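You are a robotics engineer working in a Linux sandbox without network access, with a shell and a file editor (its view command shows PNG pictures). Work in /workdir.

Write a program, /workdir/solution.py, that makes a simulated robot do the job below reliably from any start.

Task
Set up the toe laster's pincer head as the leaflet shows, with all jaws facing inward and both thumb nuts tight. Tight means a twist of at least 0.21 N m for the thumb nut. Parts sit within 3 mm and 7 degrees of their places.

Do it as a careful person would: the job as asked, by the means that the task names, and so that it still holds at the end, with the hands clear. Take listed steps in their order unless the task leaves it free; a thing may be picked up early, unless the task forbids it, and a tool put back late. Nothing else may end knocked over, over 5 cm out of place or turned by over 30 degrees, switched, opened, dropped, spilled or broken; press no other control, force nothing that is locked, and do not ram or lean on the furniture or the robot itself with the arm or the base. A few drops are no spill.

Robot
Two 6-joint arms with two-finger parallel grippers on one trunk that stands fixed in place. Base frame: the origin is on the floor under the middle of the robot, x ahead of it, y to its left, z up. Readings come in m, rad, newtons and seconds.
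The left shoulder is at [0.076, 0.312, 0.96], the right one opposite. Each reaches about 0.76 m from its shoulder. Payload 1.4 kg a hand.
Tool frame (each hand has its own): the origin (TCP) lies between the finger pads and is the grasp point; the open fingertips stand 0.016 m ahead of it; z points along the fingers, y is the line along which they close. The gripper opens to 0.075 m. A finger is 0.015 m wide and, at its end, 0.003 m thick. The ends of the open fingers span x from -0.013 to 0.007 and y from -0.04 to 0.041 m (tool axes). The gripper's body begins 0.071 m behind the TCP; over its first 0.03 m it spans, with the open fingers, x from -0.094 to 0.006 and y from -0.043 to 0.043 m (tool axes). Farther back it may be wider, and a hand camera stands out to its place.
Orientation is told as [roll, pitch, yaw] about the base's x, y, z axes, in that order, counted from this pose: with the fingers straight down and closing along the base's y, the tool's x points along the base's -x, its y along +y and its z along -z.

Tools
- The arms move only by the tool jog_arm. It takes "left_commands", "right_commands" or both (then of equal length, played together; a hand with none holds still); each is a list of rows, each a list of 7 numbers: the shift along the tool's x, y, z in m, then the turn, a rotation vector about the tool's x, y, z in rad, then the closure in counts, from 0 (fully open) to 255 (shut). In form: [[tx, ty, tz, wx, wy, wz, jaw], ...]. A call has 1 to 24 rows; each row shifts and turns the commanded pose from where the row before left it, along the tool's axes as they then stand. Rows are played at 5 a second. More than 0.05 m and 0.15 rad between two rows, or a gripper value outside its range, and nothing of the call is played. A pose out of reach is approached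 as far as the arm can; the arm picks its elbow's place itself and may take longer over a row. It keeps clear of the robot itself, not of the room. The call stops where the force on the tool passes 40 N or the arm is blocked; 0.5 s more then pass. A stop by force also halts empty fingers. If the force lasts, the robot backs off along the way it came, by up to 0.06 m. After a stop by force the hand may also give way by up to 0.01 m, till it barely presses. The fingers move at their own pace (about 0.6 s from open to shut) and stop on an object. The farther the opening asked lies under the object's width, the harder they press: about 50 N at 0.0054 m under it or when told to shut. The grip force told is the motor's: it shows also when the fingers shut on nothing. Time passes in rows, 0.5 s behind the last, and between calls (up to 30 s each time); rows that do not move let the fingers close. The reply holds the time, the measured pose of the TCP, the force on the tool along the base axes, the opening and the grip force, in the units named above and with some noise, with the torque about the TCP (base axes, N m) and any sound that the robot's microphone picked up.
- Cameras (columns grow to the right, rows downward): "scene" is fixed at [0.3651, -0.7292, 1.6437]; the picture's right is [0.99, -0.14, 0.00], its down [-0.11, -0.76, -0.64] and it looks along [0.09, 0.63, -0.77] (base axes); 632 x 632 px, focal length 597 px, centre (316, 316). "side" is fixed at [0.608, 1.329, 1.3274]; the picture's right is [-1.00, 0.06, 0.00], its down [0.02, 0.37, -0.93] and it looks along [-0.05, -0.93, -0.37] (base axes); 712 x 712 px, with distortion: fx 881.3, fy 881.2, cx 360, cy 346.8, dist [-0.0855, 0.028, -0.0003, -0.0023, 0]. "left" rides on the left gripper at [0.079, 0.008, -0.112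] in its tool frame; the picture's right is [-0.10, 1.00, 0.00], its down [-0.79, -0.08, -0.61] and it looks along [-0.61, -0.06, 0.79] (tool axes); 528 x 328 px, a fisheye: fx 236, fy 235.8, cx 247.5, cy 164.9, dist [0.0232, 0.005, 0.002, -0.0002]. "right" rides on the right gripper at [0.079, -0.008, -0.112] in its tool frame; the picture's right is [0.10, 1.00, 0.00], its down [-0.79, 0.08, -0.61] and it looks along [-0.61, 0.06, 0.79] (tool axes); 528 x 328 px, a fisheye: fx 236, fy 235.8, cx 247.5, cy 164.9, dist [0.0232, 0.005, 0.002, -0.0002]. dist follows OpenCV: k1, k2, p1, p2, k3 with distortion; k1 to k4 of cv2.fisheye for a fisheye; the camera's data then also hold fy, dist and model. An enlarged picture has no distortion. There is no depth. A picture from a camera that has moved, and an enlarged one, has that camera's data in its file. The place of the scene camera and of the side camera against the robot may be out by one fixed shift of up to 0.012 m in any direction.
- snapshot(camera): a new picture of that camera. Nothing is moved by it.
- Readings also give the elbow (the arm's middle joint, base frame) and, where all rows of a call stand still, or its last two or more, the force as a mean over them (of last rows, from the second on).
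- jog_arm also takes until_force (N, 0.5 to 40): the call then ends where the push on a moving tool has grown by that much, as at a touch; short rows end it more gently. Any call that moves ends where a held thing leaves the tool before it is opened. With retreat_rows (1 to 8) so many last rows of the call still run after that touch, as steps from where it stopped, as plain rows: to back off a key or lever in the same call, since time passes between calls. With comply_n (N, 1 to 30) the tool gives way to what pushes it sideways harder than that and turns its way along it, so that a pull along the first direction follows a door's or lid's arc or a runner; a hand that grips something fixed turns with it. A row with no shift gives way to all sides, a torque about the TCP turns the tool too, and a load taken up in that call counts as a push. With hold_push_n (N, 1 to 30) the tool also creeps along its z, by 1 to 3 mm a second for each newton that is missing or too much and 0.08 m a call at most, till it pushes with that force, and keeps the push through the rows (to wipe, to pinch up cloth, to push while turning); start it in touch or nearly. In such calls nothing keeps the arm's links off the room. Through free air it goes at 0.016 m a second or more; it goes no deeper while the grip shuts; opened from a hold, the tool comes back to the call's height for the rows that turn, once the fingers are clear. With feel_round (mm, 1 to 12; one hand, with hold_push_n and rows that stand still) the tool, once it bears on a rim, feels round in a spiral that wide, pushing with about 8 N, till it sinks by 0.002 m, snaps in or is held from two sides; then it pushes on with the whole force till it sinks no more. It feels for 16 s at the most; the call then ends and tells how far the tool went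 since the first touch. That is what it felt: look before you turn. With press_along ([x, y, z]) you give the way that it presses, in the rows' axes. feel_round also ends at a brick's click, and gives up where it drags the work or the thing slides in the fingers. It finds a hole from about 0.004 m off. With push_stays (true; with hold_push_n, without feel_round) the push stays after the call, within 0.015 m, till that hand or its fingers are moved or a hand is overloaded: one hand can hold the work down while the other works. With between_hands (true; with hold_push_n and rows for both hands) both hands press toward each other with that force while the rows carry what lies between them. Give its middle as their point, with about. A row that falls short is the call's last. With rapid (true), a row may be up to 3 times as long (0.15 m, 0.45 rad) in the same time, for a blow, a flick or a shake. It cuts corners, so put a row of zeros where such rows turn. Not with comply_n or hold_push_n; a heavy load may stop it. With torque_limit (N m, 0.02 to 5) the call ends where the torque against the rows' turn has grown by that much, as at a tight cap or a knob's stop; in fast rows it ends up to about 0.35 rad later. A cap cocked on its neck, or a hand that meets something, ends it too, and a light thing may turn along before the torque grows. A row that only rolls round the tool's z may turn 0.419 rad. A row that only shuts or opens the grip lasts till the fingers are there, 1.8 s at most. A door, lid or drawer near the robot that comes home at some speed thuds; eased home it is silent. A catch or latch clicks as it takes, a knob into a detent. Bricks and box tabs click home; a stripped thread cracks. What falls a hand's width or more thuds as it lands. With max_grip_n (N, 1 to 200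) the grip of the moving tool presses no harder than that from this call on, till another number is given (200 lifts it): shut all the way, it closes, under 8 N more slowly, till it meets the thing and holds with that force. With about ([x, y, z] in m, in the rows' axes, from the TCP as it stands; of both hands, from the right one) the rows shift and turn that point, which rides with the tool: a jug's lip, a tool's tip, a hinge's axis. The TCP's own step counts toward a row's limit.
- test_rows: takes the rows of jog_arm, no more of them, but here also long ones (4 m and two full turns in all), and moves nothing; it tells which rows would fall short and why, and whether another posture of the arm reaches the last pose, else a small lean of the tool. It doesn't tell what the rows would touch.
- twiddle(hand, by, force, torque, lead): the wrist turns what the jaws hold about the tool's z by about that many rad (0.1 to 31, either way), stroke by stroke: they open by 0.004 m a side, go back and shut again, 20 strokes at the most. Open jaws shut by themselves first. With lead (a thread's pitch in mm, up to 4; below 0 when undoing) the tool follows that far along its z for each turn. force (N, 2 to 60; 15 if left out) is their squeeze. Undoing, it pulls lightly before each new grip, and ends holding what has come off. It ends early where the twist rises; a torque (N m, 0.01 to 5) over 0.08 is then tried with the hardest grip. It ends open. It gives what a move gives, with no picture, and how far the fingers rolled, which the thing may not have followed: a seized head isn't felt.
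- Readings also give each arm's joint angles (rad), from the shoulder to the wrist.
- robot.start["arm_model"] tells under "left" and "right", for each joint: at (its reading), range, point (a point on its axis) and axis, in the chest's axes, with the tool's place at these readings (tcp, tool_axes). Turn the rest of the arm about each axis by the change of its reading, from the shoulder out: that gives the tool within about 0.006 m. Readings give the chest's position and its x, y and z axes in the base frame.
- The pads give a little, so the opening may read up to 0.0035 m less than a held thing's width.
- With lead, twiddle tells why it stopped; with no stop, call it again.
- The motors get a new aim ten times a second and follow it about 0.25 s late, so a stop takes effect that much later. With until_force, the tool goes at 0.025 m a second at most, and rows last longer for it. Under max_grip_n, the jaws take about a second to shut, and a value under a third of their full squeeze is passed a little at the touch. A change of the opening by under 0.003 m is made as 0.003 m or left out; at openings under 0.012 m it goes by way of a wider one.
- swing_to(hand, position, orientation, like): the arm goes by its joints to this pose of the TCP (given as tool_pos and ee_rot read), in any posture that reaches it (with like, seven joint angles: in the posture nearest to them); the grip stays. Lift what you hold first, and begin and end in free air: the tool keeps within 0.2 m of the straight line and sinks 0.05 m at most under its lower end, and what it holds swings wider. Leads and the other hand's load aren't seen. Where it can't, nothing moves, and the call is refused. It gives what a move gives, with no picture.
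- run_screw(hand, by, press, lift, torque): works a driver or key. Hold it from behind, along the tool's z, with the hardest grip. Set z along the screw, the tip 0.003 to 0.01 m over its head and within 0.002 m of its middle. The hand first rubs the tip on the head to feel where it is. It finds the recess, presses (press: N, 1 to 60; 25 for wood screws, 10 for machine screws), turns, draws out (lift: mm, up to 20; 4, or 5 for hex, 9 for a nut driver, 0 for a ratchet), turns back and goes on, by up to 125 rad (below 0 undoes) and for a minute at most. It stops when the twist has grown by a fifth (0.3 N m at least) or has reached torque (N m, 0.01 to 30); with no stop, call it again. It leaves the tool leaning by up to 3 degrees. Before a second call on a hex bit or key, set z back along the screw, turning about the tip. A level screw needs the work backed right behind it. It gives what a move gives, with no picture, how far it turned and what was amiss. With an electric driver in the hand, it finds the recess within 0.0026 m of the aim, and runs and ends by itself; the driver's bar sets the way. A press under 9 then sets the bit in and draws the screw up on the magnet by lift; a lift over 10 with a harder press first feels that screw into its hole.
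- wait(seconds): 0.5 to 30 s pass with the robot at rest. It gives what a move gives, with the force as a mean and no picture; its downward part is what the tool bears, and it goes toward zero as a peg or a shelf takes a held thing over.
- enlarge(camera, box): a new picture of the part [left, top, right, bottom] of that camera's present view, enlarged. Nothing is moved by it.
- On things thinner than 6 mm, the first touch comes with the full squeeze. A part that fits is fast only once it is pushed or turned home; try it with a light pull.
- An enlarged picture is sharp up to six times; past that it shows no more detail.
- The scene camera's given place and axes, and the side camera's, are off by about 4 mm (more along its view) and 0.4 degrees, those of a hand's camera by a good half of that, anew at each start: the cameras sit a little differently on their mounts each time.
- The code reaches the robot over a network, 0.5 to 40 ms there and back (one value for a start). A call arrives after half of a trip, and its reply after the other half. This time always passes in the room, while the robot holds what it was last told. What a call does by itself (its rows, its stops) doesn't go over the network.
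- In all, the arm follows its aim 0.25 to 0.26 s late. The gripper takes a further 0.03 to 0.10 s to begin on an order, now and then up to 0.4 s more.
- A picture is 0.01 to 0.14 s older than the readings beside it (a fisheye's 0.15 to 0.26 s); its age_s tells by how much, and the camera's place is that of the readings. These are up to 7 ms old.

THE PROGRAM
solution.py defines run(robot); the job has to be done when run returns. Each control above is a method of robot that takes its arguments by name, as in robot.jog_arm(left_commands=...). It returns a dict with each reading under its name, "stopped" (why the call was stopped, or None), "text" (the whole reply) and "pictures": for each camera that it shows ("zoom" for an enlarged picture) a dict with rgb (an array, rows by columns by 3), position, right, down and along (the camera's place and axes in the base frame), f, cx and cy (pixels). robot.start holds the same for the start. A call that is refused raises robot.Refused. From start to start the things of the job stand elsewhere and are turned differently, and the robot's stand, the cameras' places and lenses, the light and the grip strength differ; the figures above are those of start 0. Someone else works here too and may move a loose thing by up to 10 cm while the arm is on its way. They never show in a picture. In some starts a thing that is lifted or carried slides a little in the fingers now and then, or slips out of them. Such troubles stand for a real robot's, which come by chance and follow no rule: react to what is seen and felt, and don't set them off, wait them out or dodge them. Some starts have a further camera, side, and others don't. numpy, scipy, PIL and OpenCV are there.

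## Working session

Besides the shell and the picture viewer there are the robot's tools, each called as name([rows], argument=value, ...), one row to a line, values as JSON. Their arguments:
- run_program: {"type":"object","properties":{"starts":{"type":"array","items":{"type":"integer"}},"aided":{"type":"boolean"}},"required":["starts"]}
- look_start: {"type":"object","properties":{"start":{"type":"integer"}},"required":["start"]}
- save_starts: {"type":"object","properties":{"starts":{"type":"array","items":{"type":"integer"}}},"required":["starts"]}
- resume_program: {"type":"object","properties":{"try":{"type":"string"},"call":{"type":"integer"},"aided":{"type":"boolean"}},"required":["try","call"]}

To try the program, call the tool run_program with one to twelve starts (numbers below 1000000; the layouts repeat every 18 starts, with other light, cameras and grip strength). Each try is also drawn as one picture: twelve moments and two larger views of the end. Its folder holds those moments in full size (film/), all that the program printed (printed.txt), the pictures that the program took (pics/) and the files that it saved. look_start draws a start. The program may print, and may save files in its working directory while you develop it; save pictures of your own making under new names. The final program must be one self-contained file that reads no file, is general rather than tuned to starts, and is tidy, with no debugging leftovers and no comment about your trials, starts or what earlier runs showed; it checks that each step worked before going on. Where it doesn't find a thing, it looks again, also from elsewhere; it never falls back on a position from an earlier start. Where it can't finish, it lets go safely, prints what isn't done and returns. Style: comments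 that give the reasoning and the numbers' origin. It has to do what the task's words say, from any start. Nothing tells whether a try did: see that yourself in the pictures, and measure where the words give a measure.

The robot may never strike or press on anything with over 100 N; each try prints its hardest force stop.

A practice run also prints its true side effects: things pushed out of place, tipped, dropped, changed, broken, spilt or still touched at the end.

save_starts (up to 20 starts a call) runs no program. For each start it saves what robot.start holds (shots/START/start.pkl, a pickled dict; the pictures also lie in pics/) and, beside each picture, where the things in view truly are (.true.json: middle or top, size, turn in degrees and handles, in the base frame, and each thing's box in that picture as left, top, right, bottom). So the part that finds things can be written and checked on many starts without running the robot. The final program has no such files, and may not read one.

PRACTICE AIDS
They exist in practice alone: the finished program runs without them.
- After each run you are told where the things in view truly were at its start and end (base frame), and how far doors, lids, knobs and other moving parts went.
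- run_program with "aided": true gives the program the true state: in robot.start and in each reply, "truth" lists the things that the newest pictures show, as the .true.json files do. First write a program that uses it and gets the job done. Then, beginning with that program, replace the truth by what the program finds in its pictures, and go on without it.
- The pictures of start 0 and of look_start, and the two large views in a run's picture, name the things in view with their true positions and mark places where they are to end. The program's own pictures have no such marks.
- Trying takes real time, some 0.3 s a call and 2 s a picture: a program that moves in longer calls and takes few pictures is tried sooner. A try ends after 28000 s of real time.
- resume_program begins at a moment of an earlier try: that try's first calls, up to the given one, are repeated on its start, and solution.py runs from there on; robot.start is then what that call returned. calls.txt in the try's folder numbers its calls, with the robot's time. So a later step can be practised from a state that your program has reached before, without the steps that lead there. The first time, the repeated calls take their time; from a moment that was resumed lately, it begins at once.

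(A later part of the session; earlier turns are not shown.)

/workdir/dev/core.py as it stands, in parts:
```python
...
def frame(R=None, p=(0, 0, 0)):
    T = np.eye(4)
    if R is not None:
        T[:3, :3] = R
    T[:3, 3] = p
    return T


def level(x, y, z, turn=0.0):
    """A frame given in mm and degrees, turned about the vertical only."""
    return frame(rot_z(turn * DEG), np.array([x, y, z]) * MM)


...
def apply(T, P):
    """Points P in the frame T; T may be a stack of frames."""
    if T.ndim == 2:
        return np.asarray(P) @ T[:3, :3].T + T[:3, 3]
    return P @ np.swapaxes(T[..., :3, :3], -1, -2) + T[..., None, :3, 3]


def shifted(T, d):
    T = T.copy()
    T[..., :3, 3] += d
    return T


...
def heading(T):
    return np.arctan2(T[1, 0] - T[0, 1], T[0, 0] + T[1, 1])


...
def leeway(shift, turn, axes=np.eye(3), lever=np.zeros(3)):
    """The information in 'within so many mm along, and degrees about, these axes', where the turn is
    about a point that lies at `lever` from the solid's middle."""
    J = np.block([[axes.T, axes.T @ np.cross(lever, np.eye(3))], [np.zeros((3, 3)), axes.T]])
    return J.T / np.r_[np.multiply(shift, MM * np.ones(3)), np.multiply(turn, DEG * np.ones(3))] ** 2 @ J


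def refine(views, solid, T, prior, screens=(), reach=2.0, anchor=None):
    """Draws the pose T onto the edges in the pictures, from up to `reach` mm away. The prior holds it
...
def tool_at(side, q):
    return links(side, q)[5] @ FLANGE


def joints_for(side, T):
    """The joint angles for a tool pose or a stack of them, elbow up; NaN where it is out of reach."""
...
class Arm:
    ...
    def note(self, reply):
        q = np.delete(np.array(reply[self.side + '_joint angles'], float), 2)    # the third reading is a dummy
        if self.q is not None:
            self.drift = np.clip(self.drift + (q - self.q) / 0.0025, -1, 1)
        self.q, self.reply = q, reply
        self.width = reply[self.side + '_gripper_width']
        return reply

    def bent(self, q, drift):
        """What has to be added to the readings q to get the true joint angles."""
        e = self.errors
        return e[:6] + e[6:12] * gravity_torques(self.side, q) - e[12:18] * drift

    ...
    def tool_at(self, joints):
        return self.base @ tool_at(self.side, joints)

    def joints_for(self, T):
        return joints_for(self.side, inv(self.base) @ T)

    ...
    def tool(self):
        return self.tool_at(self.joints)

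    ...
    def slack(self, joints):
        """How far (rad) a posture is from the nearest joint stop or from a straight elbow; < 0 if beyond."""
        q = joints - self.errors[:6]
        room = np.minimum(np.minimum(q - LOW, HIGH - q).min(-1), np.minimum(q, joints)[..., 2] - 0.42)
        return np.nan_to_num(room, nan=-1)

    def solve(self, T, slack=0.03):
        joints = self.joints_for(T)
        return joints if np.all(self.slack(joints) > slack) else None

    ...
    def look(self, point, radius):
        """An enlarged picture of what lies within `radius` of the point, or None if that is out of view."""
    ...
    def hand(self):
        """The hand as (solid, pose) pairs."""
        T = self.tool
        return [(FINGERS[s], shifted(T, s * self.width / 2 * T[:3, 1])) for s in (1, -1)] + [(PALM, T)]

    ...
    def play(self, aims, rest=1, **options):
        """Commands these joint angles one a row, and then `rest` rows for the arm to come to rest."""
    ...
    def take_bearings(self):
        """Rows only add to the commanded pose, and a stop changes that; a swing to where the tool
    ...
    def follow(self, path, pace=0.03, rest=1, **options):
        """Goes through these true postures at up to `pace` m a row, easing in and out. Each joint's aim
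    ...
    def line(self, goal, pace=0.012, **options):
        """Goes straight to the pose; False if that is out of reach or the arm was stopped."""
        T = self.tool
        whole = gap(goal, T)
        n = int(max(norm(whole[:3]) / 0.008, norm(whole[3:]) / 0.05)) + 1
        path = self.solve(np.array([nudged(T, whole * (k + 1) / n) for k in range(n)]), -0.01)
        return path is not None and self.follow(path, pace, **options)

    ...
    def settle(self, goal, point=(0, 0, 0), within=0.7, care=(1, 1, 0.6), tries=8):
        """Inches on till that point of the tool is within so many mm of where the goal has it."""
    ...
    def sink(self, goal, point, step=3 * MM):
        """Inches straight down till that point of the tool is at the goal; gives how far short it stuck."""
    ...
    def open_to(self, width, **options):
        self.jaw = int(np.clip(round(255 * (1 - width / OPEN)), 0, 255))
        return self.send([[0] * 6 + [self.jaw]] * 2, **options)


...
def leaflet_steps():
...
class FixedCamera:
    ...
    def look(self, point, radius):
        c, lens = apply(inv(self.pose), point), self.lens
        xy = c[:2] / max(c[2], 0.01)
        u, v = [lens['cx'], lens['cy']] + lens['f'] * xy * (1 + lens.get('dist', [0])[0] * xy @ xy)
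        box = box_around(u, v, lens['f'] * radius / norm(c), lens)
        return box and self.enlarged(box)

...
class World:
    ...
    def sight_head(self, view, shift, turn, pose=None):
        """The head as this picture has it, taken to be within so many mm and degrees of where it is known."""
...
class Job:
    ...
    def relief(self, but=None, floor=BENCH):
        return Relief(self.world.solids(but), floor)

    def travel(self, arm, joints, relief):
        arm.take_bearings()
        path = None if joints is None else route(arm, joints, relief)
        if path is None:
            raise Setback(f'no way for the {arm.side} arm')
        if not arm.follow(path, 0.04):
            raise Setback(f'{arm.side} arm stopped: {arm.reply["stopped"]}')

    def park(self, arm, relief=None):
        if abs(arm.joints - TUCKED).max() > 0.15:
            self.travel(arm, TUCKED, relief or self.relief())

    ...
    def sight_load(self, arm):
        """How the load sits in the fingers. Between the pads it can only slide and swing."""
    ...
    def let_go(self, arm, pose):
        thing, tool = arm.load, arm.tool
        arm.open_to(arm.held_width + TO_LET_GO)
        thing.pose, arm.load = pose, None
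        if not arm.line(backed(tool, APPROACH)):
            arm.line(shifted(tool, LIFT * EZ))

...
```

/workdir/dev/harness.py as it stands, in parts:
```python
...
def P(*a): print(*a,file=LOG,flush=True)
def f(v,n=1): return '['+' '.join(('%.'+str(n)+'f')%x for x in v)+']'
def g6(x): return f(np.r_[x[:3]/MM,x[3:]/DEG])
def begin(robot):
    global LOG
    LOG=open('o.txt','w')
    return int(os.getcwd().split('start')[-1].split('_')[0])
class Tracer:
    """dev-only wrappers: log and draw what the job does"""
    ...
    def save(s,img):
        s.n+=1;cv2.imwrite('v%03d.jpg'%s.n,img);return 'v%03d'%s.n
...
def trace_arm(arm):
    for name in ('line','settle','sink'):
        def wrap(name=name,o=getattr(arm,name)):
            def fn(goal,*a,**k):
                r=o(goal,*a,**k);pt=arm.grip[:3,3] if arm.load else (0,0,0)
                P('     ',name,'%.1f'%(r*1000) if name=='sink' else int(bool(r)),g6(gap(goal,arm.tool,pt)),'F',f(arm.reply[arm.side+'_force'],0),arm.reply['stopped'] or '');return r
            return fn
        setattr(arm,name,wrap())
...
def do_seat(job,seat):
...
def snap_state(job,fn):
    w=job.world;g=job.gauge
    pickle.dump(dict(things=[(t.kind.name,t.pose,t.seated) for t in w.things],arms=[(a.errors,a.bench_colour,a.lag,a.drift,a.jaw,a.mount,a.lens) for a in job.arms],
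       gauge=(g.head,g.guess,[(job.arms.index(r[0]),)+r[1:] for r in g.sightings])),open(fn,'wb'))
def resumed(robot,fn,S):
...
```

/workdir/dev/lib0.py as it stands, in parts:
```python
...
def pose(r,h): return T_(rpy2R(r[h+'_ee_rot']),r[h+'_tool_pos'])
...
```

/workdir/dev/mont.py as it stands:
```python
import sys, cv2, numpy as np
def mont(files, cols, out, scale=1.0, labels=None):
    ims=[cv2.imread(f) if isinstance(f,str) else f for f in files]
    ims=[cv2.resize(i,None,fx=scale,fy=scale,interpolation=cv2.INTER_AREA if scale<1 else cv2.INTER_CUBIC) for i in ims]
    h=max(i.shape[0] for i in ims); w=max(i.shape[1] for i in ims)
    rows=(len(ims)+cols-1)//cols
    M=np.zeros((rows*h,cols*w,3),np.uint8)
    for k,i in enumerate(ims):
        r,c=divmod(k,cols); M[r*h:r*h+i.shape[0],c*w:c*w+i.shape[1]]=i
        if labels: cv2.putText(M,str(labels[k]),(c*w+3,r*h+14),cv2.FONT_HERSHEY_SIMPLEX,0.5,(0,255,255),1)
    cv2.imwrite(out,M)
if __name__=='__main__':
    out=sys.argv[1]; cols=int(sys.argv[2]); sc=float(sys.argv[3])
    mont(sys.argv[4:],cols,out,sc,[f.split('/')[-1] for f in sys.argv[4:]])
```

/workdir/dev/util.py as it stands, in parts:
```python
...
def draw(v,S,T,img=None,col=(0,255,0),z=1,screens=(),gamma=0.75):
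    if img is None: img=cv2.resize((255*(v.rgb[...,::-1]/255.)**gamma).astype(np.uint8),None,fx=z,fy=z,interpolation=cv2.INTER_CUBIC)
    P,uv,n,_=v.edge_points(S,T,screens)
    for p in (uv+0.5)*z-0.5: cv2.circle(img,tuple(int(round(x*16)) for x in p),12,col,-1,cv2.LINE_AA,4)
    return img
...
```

```bash
cd /workdir/runs/020_start5; cat o.txt
```

```text
head [ 0.39  -0.043] 0.2544022275149411
last guide right cost 1.1 tilt 0>0 seat [ 0.295 -0.044] t10
   sight v001 s0.80 m0.84 f0.93 n284 [0.6 -0.5 -1.0 0.1 -0.2 -0.4]
   load v002 s0.78 m0.83 f0.80 n225 [-0.9 -0.2 0.1 0.1 -0.2 0.2] w27.6
   load v003 s0.83 m0.88 f0.77 n225 [0.3 0.0 -0.4 -0.0 0.2 0.0] w27.6
   head v004 m0.90 749 [0.0 0.1 0.3 0.1 -0.2 0.1]
(3, 0) dt 17.1 [-3.8 0.5 -13.1 1.2 1.2 0.5] None [0.4 -0.4 7.9] ["right joints allow a turn about the tool's z of: [2.967, -1.222]", 'the right tool went since the first touch: [0.0002, 0.0005, 0.0004]']
   load v005 s0.82 m0.88 f0.82 n225 [0.1 0.0 -0.1 -0.0 0.0 0.0] w27.6
   head v006 m0.90 776 [0.3 -0.4 -0.1 0.2 -0.1 -0.1]
(0, 3) dt 18.7 [0.9 -1.4 -0.2 1.1 0.4 0.5] None [-0.4 -1.3 6.8] ["right joints allow a turn about the tool's z of: [2.967, -1.222]", 'the right tool went since the first touch: [0.0, 0.0002, 0.0003]']
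   load v007 s0.82 m0.88 f0.91 n225 [0.0 0.0 -0.0 -0.0 0.0 0.0] w27.6
   head v008 m0.90 667 [-0.2 1.4 -0.1 0.2 -0.1 0.2]
(-3, -1) dt 17.5 [-0.2 -1.8 -13.0 -0.1 0.3 0.4] None [-0.4 -0.4 7.3] ["right joints allow a turn about the tool's z of: [2.967, -1.222]", 'the right tool went since the first touch: [0.0001, 0.0004, -0.0001]']
   load v009 s0.82 m0.88 f0.85 n225 [-0.0 0.0 0.0 -0.0 0.0 0.0] w27.6
   head v010 m0.90 721 [0.9 -0.4 0.1 0.2 -0.1 -0.0]
(1, -3) dt 17.5 [-0.7 4.2 -12.7 1.1 1.6 0.4] None [0.3 -0.6 8.7] ["right joints allow a turn about the tool's z of: [2.967, -1.222]", 'the right tool went since the first touch: [0.0004, 0.0006, 0.0003]']
   load v011 s0.82 m0.88 f0.83 n225 [0.0 -0.0 -0.0 0.0 -0.0 0.0] w27.6
   head v012 m0.90 773 [-0.2 -0.4 -0.4 0.1 -0.0 0.1]
(0, 0) dt 18.7 [-1.4 0.6 -0.5 -0.3 0.9 0.6] None [0.8 1.0 8.9] ["right joints allow a turn about the tool's z of: [2.967, -1.222]", 'the right tool went since the first touch: [0.0002, 0.0004, 0.0]']
   sight v013 s0.85 m0.90 f0.93 n278 [0.1 -0.5 0.5 0.2 -0.2 -0.6]
T 4.5 141.9
insole pad left cost 4.6 tilt 0>0 stop [0.362 0.193] t4
   sight v014 s0.57 m0.88 f0.32 n205 [0.4 0.7 0.7 0.1 -0.4 0.3]
   load v015 s0.42 m0.86 f0.16 n190 [0.8 0.2 0.3 0.1 0.3 -0.3] w47.2
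   load v016 s0.54 m0.87 f0.30 n191 [0.0 -0.1 0.0 0.1 0.0 0.1] w47.2
insole pad left cost 1.1 tilt 0>0 seat [ 0.386 -0.044] t174
   sight v017 s0.90 m0.96 f0.66 n198 [-0.1 1.2 0.6 0.1 -0.0 -0.2]
   load v018 s0.40 m0.95 f0.10 n189 [0.3 0.2 -0.3 -0.0 0.1 -0.1] w47.6
   load v019 s0.84 m0.91 f0.60 n188 [0.1 0.0 -0.1 0.0 0.1 0.0] w47.6
   head v020 m0.91 810 [-0.1 0.2 -0.2 -0.1 0.1 -0.0]
(3, 0) dt 17.5 [-1.9 0.6 -12.4 1.7 1.7 0.4] None [-1.7 2.0 6.2] ["left joints allow a turn about the tool's z of: [2.793, -1.222]", 'the left tool went since the first touch: [-0.0002, -0.0002, 0.0001]']
   load v021 s0.85 m0.93 f0.58 n189 [0.0 -0.0 -0.0 0.0 0.1 0.0] w47.6
   head v022 m0.93 696 [-0.5 0.4 -0.5 -0.0 0.1 -0.1]
(0, 3) dt 18.2 [-1.0 -0.8 -0.5 1.7 -0.3 -0.1] None [-1.5 -1.8 8.8] ["left joints allow a turn about the tool's z of: [2.793, -1.222]", 'the left tool went since the first touch: [0.0001, 0.0003, 0.0004]']
   load v023 s0.56 m0.86 f0.32 n189 [-0.0 0.0 -0.0 -0.0 -0.1 0.0] w47.6
   head v024 m0.94 707 [-0.0 0.5 0.8 -0.1 -0.0 0.0]
(-3, -1) dt 17.7 [3.9 1.7 -11.2 1.2 1.4 0.3] None [-1.7 1.5 6.6] ["left joints allow a turn about the tool's z of: [2.793, -1.222]", 'the left tool went since the first touch: [-0.0004, 0.0001, -0.0003]']
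   load v025 s0.84 m0.92 f0.58 n189 [-0.0 0.0 -0.0 -0.0 -0.2 -0.0] w47.6
   head v026 m0.92 771 [-0.4 0.2 0.0 -0.1 0.0 -0.0]
(1, -3) dt 17.7 [-3.2 7.3 -12.2 1.6 1.5 0.4] None [-0.8 1.7 8.8] ["left joints allow a turn about the tool's z of: [2.793, -1.222]", 'the left tool went since the first touch: [-0.0004, -0.0002, 0.0002]']
   load v027 s0.85 m0.93 f0.58 n189 [-0.0 0.0 -0.1 -0.0 0.1 0.1] w47.6
   head v028 m0.93 699 [-0.4 -0.6 0.1 -0.1 -0.0 -0.0]
(0, 0) dt 19.4 [-0.0 -0.3 0.9 0.2 0.4 -0.3] None [-1.0 3.1 9.2] ["left joints allow a turn about the tool's z of: [2.793, -1.222]", 'the left tool went since the first touch: [-0.0002, 0.0, 0.0]']
   sight v029 s0.80 m0.87 f0.58 n198 [-0.5 -0.3 0.8 -0.1 0.3 -0.0]
T 318.1 151.8
toe pincer right cost 0.1 tilt 10>10 seat [ 0.458 -0.043] t152
   sight v030 s0.67 m0.70 f0.84 n373 [0.4 0.2 -0.9 0.3 -0.1 0.3]
   load v031 s0.62 m0.64 f0.73 n410 [-0.8 -0.1 0.4 -0.2 0.0 -0.1] w25.6
   load v032 s0.71 m0.73 f0.73 n407 [0.1 0.3 -0.1 -0.3 0.2 -0.0] w25.6
   head v033 m0.93 907 [1.2 1.4 -0.7 0.3 -0.3 0.1]
(3, 0) dt 17.5 [-4.9 -1.3 -16.4 -0.2 1.4 -0.2] None [-0.6 -0.5 6.7] ["right joints allow a turn about the tool's z of: [1.571, -2.618]", 'the right tool went since the first touch: [0.0, 0.0003, -0.0002]']
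   load v034 s0.69 m0.72 f0.72 n407 [0.1 -0.1 -0.1 0.1 0.0 0.2] w25.6
   head v035 m0.92 865 [0.9 1.1 -0.3 0.3 -0.3 0.0]
(0, 3) dt 17.6 [-3.9 -3.7 -16.8 -1.9 3.8 0.3] None [0.1 0.8 7.8] ["right joints allow a turn about the tool's z of: [1.571, -2.618]", 'the right tool went since the first touch: [-0.0001, 0.0005, -0.0003]']
   load v036 s0.67 m0.70 f0.70 n400 [-0.2 0.0 -0.2 -0.0 -0.3 -0.0] w25.6
   head v037 m0.92 858 [0.7 0.8 -0.8 0.1 -0.3 0.0]
(-3, -1) dt 18.8 [-0.2 -0.6 0.7 -0.2 1.2 0.4] None [1.7 -1.9 8.1] ["right joints allow a turn about the tool's z of: [1.571, -2.618]", 'the right tool went since the first touch: [0.0001, 0.0004, 0.0]']
   load v038 s0.69 m0.72 f0.72 n304 [-0.1 0.5 0.7 -0.3 0.4 -0.6] w25.6
   head v039 m0.92 817 [1.0 0.8 -0.6 0.3 -0.2 0.1]
(1, -3) dt 17.7 [2.0 5.1 -15.9 -0.0 0.8 0.4] None [-1.3 0.0 5.0] ["right joints allow a turn about the tool's z of: [1.571, -2.618]", 'the right tool went since the first touch: [0.0001, 0.0005, -0.0001]']
   load v040 s0.71 m0.73 f0.73 n383 [0.1 -0.3 -0.2 0.2 -0.1 0.0] w25.6
   head v041 m0.93 884 [1.0 0.3 -0.6 0.3 -0.2 -0.1]
(0, 0) dt 18.8 [-1.2 -0.5 0.7 0.3 0.5 0.5] None [-1.0 -1.8 8.7] ["right joints allow a turn about the tool's z of: [1.571, -2.618]", 'the right tool went since the first touch: [0.0, 0.0005, 0.0]']
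   sight v042 s0.66 m0.69 f0.74 n360 [2.2 2.2 -1.1 -0.0 0.1 0.1]
T 324.5 463.8
wiper plate right cost 1.8 tilt 0>0 seat [ 0.352 -0.156] t464
   sight v043 s0.78 m0.82 f0.93 n261 [2.1 1.1 -1.3 -0.0 -0.3 0.6]
   load v044 s0.72 m0.78 f0.92 n179 [0.9 -0.1 0.8 -0.1 -0.0 0.7] w48.4
   load v045 s0.74 m0.80 f0.93 n182 [0.2 0.0 -0.8 -0.2 1.1 0.1] w48.4
   head v046 m0.89 677 [0.1 -0.1 -0.1 -0.0 -0.0 0.1]
(3, 0) dt 17.9 [-4.9 -1.0 -10.8 -0.1 3.8 0.2] None [1.6 0.7 6.5] ["right joints allow a turn about the tool's z of: [1.745, -2.443]", 'the right tool went since the first touch: [0.0005, 0.0004, -0.0008]']
   load v047 s0.38 m0.41 f0.67 n180 [0.7 -0.1 -1.2 -0.1 2.5 -0.0] w48.4
   head v048 m0.85 699 [0.5 0.0 0.5 0.2 -0.1 -0.0]
(0, 3) dt 18.2 [-1.1 -1.3 -8.9 -2.5 6.3 -1.1] None [-1.7 0.3 5.3] ["right joints allow a turn about the tool's z of: [1.745, -2.443]", 'the right tool went since the first touch: [-0.0004, 0.0003, -0.0004]']
   load v049 s0.30 m0.34 f0.57 n185 [-0.9 -0.7 -0.7 -0.0 2.8 -0.8] w48.4
   head v050 m0.86 667 [-0.2 -0.4 -0.9 -0.0 -0.0 0.2]
(-3, -1) dt 18.2 [2.8 0.7 -10.3 -1.0 4.8 -0.5] None [1.6 0.1 7.7] ["right joints allow a turn about the tool's z of: [1.745, -2.443]", 'the right tool went since the first touch: [0.0006, 0.0006, -0.0016]']
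   load v051 s0.36 m0.39 f0.62 n191 [-1.0 -0.2 -0.3 -0.2 1.7 -0.2] w48.4
   head v052 m0.85 671 [-0.3 -0.2 -0.4 0.1 -0.0 0.1]
(1, -3) dt 18.3 [-3.8 0.8 -7.0 -1.9 5.8 -0.3] None [0.6 0.0 5.3] ["right joints allow a turn about the tool's z of: [1.745, -2.443]", 'the right tool went since the first touch: [0.0003, 0.0007, -0.0011]']
   load v053 s0.30 m0.33 f0.59 n190 [-0.2 -0.3 -1.9 0.1 3.2 -0.3] w48.4
   head v054 m0.82 649 [-0.0 0.1 -0.0 0.1 -0.1 0.1]
(0, 0) dt 7.1 [-0.4 0.8 5.1 -0.9 2.9 -0.4] stopped in row 8 (right hand): it sank and bears again, or is held from two sides; the commanded pose is now the measured one [-0.4 0.1 -0.5] ["right joints allow a turn about the tool's z of: [1.745, -2.443]", 'the right tool went since the first touch: [-0.0012, -0.0013, -0.0144]', 'stopped in row 8 (right hand): it sank and bears again, or is held from two sides; the commanded pose is now the measured one']
   sight v055 s0.79 m0.85 f0.86 n220 [0.7 -0.3 -0.6 0.1 -0.1 -0.6]
T 324.5 605.1
```

```bash
cd /workdir/dev; cat > ../solution.py <<'E'
import sys
sys.path.insert(0,'/workdir/dev')
from harness import *
def run(robot):
    S=begin(robot);job=resumed(robot,'/workdir/runs/020_start5/s10.pkl',5);w=job.world;tr=Tracer(job)
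    for a in job.arms: trace_arm(a)
    def insert(move,seat):
        arm=move.arm;place=inv(w.head.pose)@move.end
        over=lambda head,h:shifted(head@place,(seat.depth+h)*EZ)@inv(arm.grip)
        head=w.head.pose
        job.travel(arm,arm.solve(over(head,12*MM),0),job.relief())
        for height in (4*MM,2*MM):
            job.sight_load(arm);head=w.sight_head(arm.look(apply(arm.tool,(0.01,0,0.05)),0.13),1.5,0.3).pose
            arm.line(over(head,height));arm.settle(over(head,height),arm.grip[:3,3],within=1.0)
        arm.sink(over(head,-9*MM),arm.grip[:3,3])
        job.sight_load(arm);P('grip',arm.grip,'t',arm.reply['time'])
        snap_state(job,'n.pkl')
        for it in range(5):
            t0=arm.reply['time']
            r=arm.note(robot.twiddle(hand=arm.side,by=6.3,force=15,torque=0.25,lead=1.25))
            P('dt %.1f'%(r['time']-t0),g6(gap(over(head,-seat.depth),arm.tool,arm.grip[:3,3])),r['stopped'],f(r[arm.side+'_force']),[l for l in r['text'].split('\n') if not l.startswith(('left_','right_','chest','time'))])
            T=head@place;v=arm.look(apply(T,(0,0,.01)),.03)
            fit=max((refine([v],NUT.solid,shifted(T,h*MM*EZ),leeway([1,1,4],1),arm.hand(),3) for h in (0,3,6,9)),key=lambda f:f.match)
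            P('  nut',tr.save(draw(v,NUT.solid,fit.pose,screens=arm.hand())),fit.match,g6(gap(fit.pose,T)))
            if r['stopped']: break
        arm.aim,arm.lost=arm.q.copy(),True
        job.let_go(arm,move.end)
    job.insert=insert
    for k in (12,):
        try: do_seat(job,leaflet_steps()[k])
        except Exception as e: P(traceback.format_exc());break
        snap_state(job,f's{k}.pkl');P('T',job.arms[0].reply['time'],job.arms[1].reply['time'])
    for a in job.arms: job.park(a)
E
```

```text
(no output)
```

resume_program(try="020_start5", call=262, aided=true)

```text
start 5: the program ran to its end; ended at 888 s after 44 calls; force stops 0; side effects: none; picture: runs/021_start5/film.png
truly, at the start (base frame, m): toe pincer middle [0.309, -0.224, 0.777], turned -58.0 degrees; corner pincer middle [0.465, 0.298, 0.777], turned 146.0 degrees; corner pincer middle [0.36, -0.437, 0.777], turned 40.0 degrees; side pincer middle [0.221, 0.323, 0.783], turned -85.0 degrees; side pincer middle [0.27, -0.263, 0.783], turned -89.0 degrees; side pincer middle [0.23, 0.232, 0.783], turned -85.0 degrees; side pincer middle [0.234, 0.186, 0.783], turned -85.0 degrees; insole pad middle [0.428, 0.17, 0.75], turned 79.0 degrees; last guide middle [0.232, -0.483, 0.759], turned 79.0 degrees; wiper plate middle [0.365, 0.365, 0.745], turned 173.0 degrees; wiper plate middle [0.506, -0.315, 0.745], turned 96.0 degrees; thumb nut middle [0.443, 0.232, 0.748], turned -90.0 degrees; thumb nut middle [0.201, -0.33, 0.748], turned 71.0 degrees; pincer holder middle [0.232, 0.255, 0.75], turned -85.0 degrees; pincer holder middle [0.276, -0.318, 0.75], turned -89.0 degrees; leaflet middle [0.66, 0.028, 0.873], turned -93.0 degrees
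truly, at the end (base frame, m): toe pincer middle [0.449, -0.05, 0.789], turned -91.0 degrees; corner pincer middle [0.465, 0.298, 0.777], turned 146.0 degrees; corner pincer middle [0.36, -0.437, 0.777], turned 40.0 degrees; side pincer middle [0.221, 0.323, 0.783], turned -85.0 degrees; side pincer middle [0.27, -0.264, 0.783], turned -89.0 degrees; side pincer middle [0.23, 0.232, 0.783], turned -85.0 degrees; side pincer middle [0.234, 0.186, 0.783], turned -85.0 degrees; insole pad middle [0.385, -0.05, 0.8], turned -90.0 degrees; last guide middle [0.29, -0.05, 0.799], turned -90.0 degrees; wiper plate middle [0.365, 0.365, 0.745], turned 173.0 degrees; wiper plate middle [0.415, -0.121, 0.833], turned 90.0 degrees; thumb nut middle [0.443, 0.232, 0.748], turned -90.0 degrees; thumb nut middle [0.347, -0.162, 0.849], turned 1.0 degrees; pincer holder middle [0.276, -0.318, 0.75], turned -89.0 degrees; pincer holder middle [0.232, 0.255, 0.75], turned -85.0 degrees
```

```bash
cd /workdir/runs/021_start5; cat o.txt; python3 ../../dev/mont.py ../../view/a.png 4 0.75 v*.jpg
```

```text
thumb nut right cost 1.1 tilt 10>10 seat [ 0.352 -0.156] t610
   sight v001 s0.64 m0.70 f0.90 n178 [-0.5 -0.2 -1.9 0.2 -0.0 -1.8]
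      line 1 [-0.5 0.5 0.2 0.3 0.2 0.1] F [-2 -1 0] 
      line 1 [-1.4 0.3 -0.3 0.2 -0.1 0.3] F [1 -0 0] 
      settle 0 [-2.0 0.6 -0.9 0.1 0.0 -0.2] F [1 -2 5] 
      line 1 [-3.1 1.2 0.1 0.1 0.5 0.0] F [-0 0 -2] 
   load v002 s0.59 m0.65 f0.93 n148 [-1.1 -0.1 -0.1 0.4 -0.5 -0.0] w28.8
   load v003 s0.58 m0.64 f0.91 n149 [0.2 0.1 -0.2 0.0 -0.0 -0.0] w28.8
   head v004 m0.86 529 [0.6 -0.5 0.1 0.1 -0.1 0.1]
      line 1 [-1.7 -1.8 -0.7 -0.2 0.0 0.0] F [1 -0 0] 
      settle 1 [0.6 0.4 0.9 -0.1 -0.0 0.0] F [1 0 -2] 
   load v005 s0.57 m0.63 f0.90 n149 [-0.0 -0.0 0.1 0.1 0.0 -0.0] w28.8
   head v006 m0.88 501 [0.4 -0.5 0.1 0.1 -0.1 0.0]
      line 1 [0.7 0.6 0.2 0.0 -0.0 0.1] F [-1 0 -0] 
      settle 1 [0.7 0.6 0.2 0.0 -0.0 0.1] F [-1 0 -0] 
      sink 7.0 [-0.2 -0.4 -7.0 -0.1 0.0 0.1] F [-3 -2 2] 
   load v007 s0.64 m0.71 f0.94 n143 [0.3 -0.1 0.8 0.2 -0.2 0.0] w28.0
grip [[-0.983 -0.     0.183 -0.002]
 [ 0.002  1.     0.011 -0.   ]
 [-0.183  0.012 -0.983  0.02 ]
 [ 0.     0.     0.     1.   ]] t 642.8
dt 21.7 [-2.0 3.9 -0.4 -15.0 30.4 175.0] None [1.2 1.1 0.4] ['fingers rolled: 6.301', 'strokes: 3']
  nut v008 0.5634028176455653 [0.2 -0.4 4.2 0.4 0.0 0.1]
dt 53.4 [-7.8 6.8 -4.1 -14.1 29.4 172.2] None [0.6 0.5 -0.6] ['fingers rolled: 6.301', 'strokes: 3']
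  nut v009 0.5764165645396992 [0.9 -0.3 3.2 -0.3 -0.2 0.1]
dt 34.7 [-3.1 4.7 -2.4 -13.7 29.3 170.5] None [0.0 0.0 0.0] ['fingers rolled: 6.301', 'strokes: 3']
  nut v010 0.5520789569947316 [0.8 -1.2 2.6 0.5 0.1 0.1]
dt 60.2 [-1.4 5.2 -6.6 17.6 -26.0 -162.2] None [0.7 0.2 -0.1] ['fingers rolled: 1.065', 'strokes: 2']
  nut v011 0.6130409530096497 [-0.3 -0.1 1.4 -0.0 0.3 0.1]
dt 66.6 [-1.2 4.7 -9.1 17.2 -25.4 -159.5] None [0.4 -0.3 -0.9] ['fingers rolled: 3.159', 'strokes: 3']
  nut v012 0.596110950415765 [-0.1 -0.9 1.1 -0.0 0.5 0.1]
      line 1 [4.2 2.9 2.9 0.8 -1.0 0.1] F [-1 -0 -0] 
   sight v013 s0.66 m0.72 f0.90 n166 [0.0 -0.8 0.4 -0.8 -0.1 -3.0]
T 609.8 883.6
```

View /workdir/view/a.png

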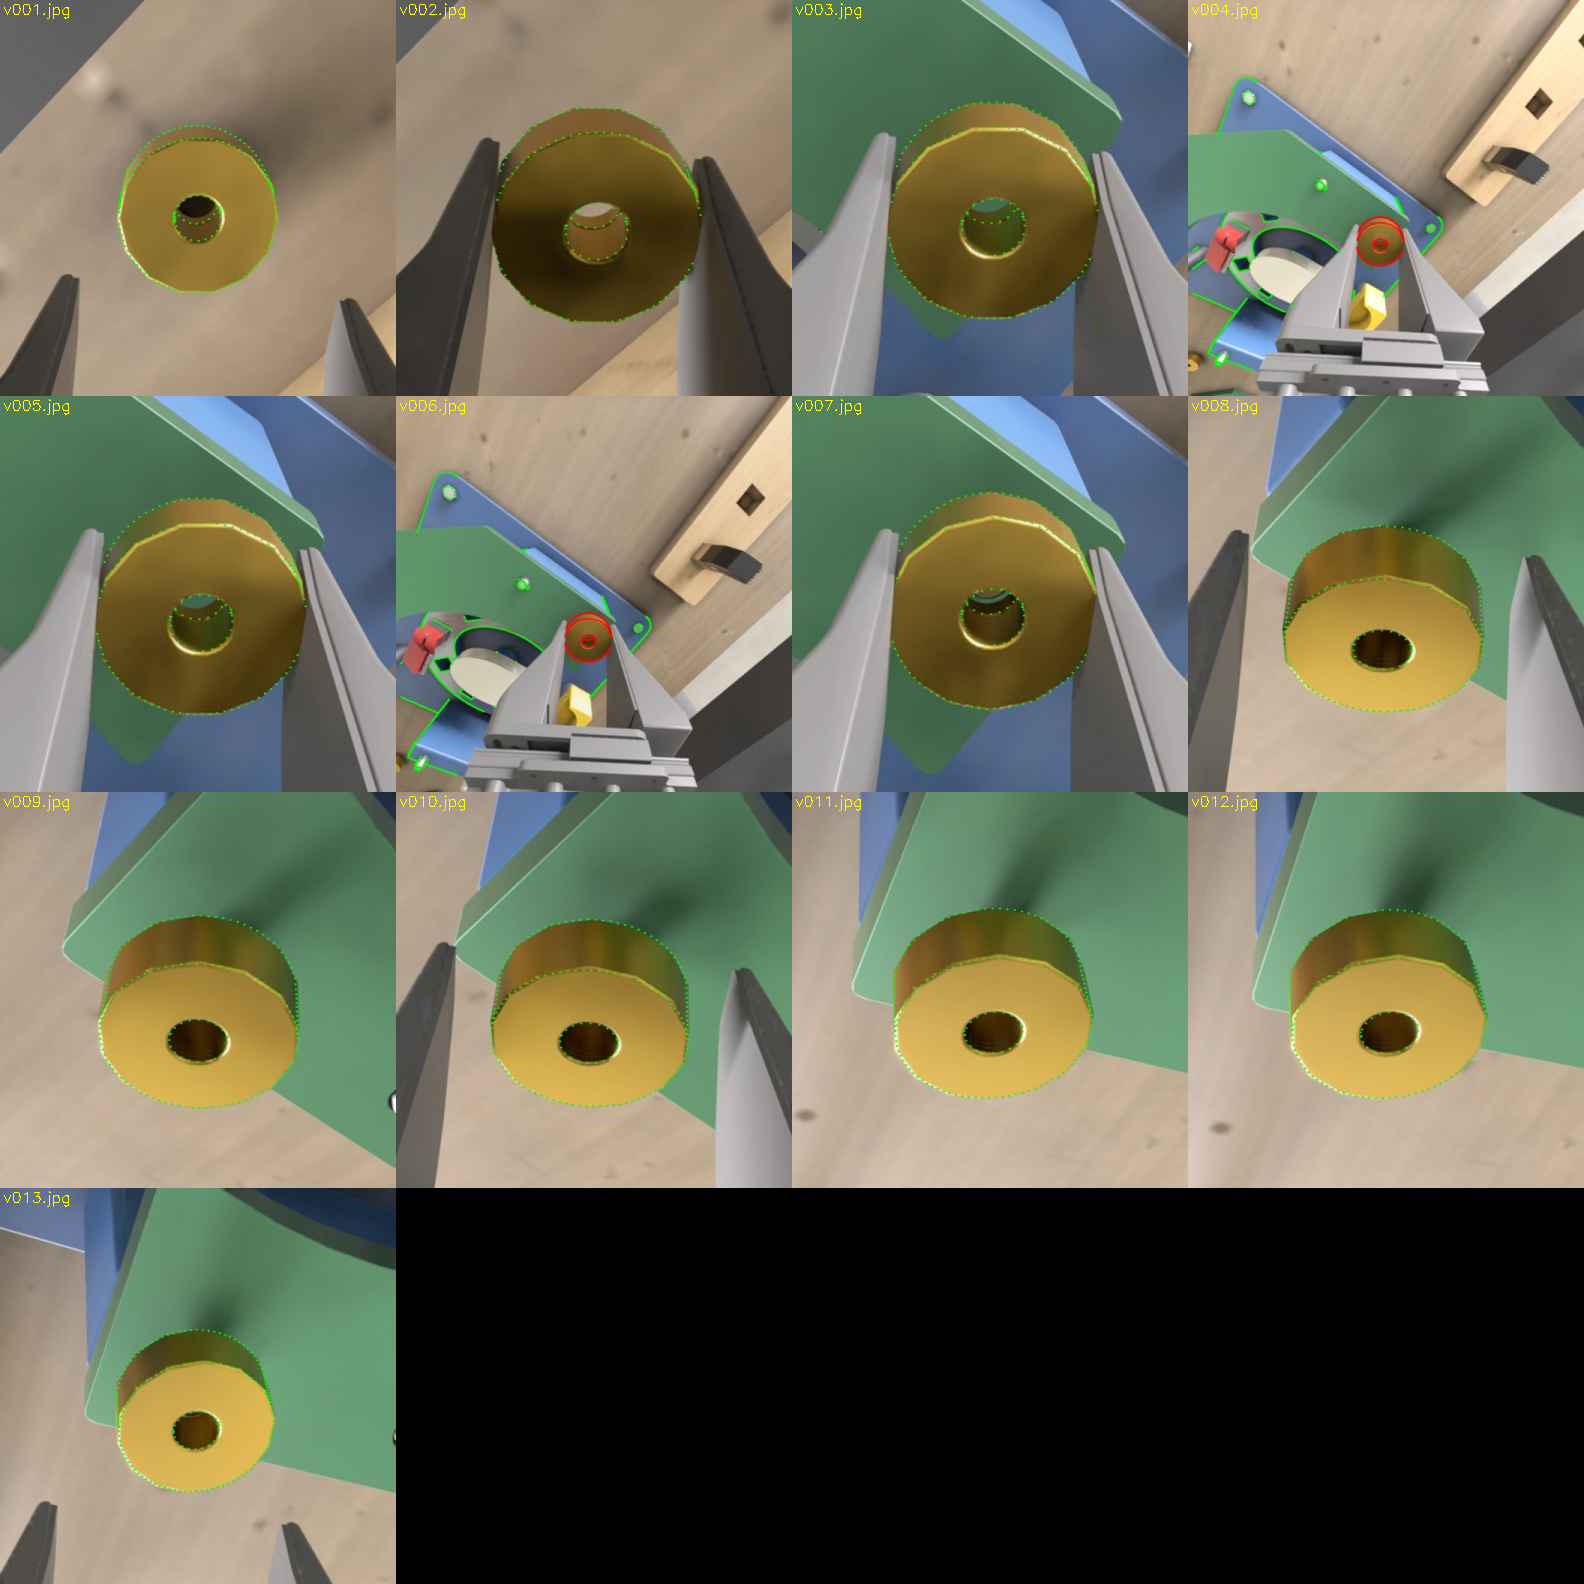

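```bash
cd /workdir/dev; grep -n -B2 -A1 "twiddle" ../runs/021_start5/calls.txt | head -8; cat > ../solution.py <<'E'
import sys
sys.path.insert(0,'/workdir/dev')
from harness import *
def run(robot):
    S=begin(robot);job=resumed(robot,'/workdir/runs/021_start5/n.pkl',5);w=job.world;tr=Tracer(job)
    arm=job.arms[1];T=w.head.pose@leaflet_steps()[12].pose;nut=[t for t in w.things if t.kind is NUT and t.pose[1,3]<0][0]
    arm.jaw=255;arm.lost=False
    r0=robot.start
    def see():
        v=arm.look(apply(T,(0,0,.01)),.03)
        fit=max((refine([v],NUT.solid,shifted(T,h*MM*EZ),leeway([1,1,4],1),arm.hand(),3) for h in (0,3,6,9)),key=lambda f:f.match)
        rr=robot.snapshot(camera='right')
        P('  nut',tr.save(draw(v,NUT.solid,fit.pose,screens=arm.hand())),'%.2f'%fit.match,g6(gap(fit.pose,T)),[(t['centre'][2],t['yaw'],t['tilt']) for t in rr['truth'] if t['name']=='thumb nut' and t['centre'][2]>.8]);return fit.pose[2,3]-T[2,3],rr
    h,rr=see();P([t for t in rr['truth'] if t['name']=='thumb nut'])
    arm.open_to(0.042);h,rr=see();arm.lost=True;arm.take_bearings()
    th=np.arange(360,-360,-5)
    def tools(h): return np.array([shifted(T,h*EZ)@level(0,0,0,a)@frame(DOWN,(-0.001,0,0.0185)) for a in th])
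    ok=arm.slack(arm.joints_for(tools(0)))>0.15
    runs=np.split(np.arange(len(ok)),np.flatnonzero(np.diff(ok))+1);k=max((r for r in runs if ok[r[0]]),key=len);P(th[k[0]],th[k[-1]]);k=k[len(k)//2-18:][:37]
    rel=job.relief(nut)
    job.travel(arm,arm.joints_for(shifted(tools(h)[k[0]],0.02*EZ)),rel)
    for it in range(16):
        arm.line(tools(h)[k[0]]);arm.settle(tools(h)[k[0]],(0,0,.008),within=1.5,tries=3)
        arm.open_to(0,max_grip_n=40)
        path=arm.joints_for(tools(h-1*MM)[k]);a0=heading(arm.tool@frame(DOWN))
        if h>1.5*MM:
            done=arm.follow(path,0.03,torque_limit=0.3);r=arm.reply
            P(it,done,r['stopped'],f(r['right_force']),f(r['right_torque'],2),g6(gap(arm.tool_at(path[-1]),arm.tool)),'w %.1f'%(arm.width/MM),r['time'])
        else:
            for j in range(0,36,2):
                done=arm.play(path[j+1:j+3]-arm.bent(path[j]-arm.errors[:6],arm.drift),rest=2);r=arm.reply
                P(it,j*5+10,done,r['stopped'],f(r['right_force']),f(r['right_torque'],2),'turn %.1f'%((a0-heading(arm.tool@frame(DOWN)))/DEG%360),'lag',f((arm.aim-arm.q)*1000,0),'w %.1f'%(arm.width/MM),[l for l in r['text'].split('\n') if 'sound' in l or 'heard' in l])
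                if abs(r['right_torque'][2])>0.3: see()
        arm.open_to(0.042);hh,_=see();arm.take_bearings()
        if h<=1.5*MM and abs(r['right_torque'][2])>0.3: break
        h=hh
        arm.follow(arm.joints_for(tools(h+1*MM)[k[::-1]]),0.04)
    arm.line(shifted(arm.tool,0.04*EZ));job.park(arm)
E
```

```text
290-290 642.8 s jog_arm
291-291 642.9 s enlarge
292:292 664.5 s twiddle
293-293 664.6 s enlarge
294:294 717.9 s twiddle
295-295 718.0 s enlarge
296:296 752.6 s twiddle
297-297 752.6 s enlarge
```

resume_program(try="021_start5", call=291, aided=true)

```text
start 5: the program ran to its end; ended at 979 s after 201 calls; force stops 0; side effects: none; picture: runs/022_start5/film.png
truly, at the start (base frame, m): toe pincer middle [0.309, -0.224, 0.777], turned -58.0 degrees; corner pincer middle [0.465, 0.298, 0.777], turned 146.0 degrees; corner pincer middle [0.36, -0.437, 0.777], turned 40.0 degrees; side pincer middle [0.221, 0.323, 0.783], turned -85.0 degrees; side pincer middle [0.27, -0.263, 0.783], turned -89.0 degrees; side pincer middle [0.23, 0.232, 0.783], turned -85.0 degrees; side pincer middle [0.234, 0.186, 0.783], turned -85.0 degrees; insole pad middle [0.428, 0.17, 0.75], turned 79.0 degrees; last guide middle [0.232, -0.483, 0.759], turned 79.0 degrees; wiper plate middle [0.365, 0.365, 0.745], turned 173.0 degrees; wiper plate middle [0.506, -0.315, 0.745], turned 96.0 degrees; thumb nut middle [0.443, 0.232, 0.748], turned -90.0 degrees; thumb nut middle [0.201, -0.33, 0.748], turned 71.0 degrees; pincer holder middle [0.232, 0.255, 0.75], turned -85.0 degrees; pincer holder middle [0.276, -0.318, 0.75], turned -89.0 degrees; leaflet middle [0.66, 0.028, 0.873], turned -93.0 degrees
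truly, at the end (base frame, m): toe pincer middle [0.449, -0.05, 0.789], turned -91.0 degrees; corner pincer middle [0.465, 0.298, 0.777], turned 146.0 degrees; corner pincer middle [0.36, -0.437, 0.777], turned 40.0 degrees; side pincer middle [0.221, 0.323, 0.783], turned -85.0 degrees; side pincer middle [0.27, -0.264, 0.783], turned -89.0 degrees; side pincer middle [0.23, 0.232, 0.783], turned -85.0 degrees; side pincer middle [0.234, 0.186, 0.783], turned -85.0 degrees; insole pad middle [0.385, -0.05, 0.8], turned -90.0 degrees; last guide middle [0.29, -0.05, 0.799], turned -90.0 degrees; wiper plate middle [0.365, 0.365, 0.745], turned 173.0 degrees; wiper plate middle [0.415, -0.12, 0.833], turned 90.0 degrees; thumb nut middle [0.443, 0.232, 0.748], turned -90.0 degrees; thumb nut middle [0.347, -0.162, 0.846], turned -139.0 degrees; pincer holder middle [0.276, -0.318, 0.75], turned -89.0 degrees; pincer holder middle [0.232, 0.255, 0.75], turned -85.0 degrees
```

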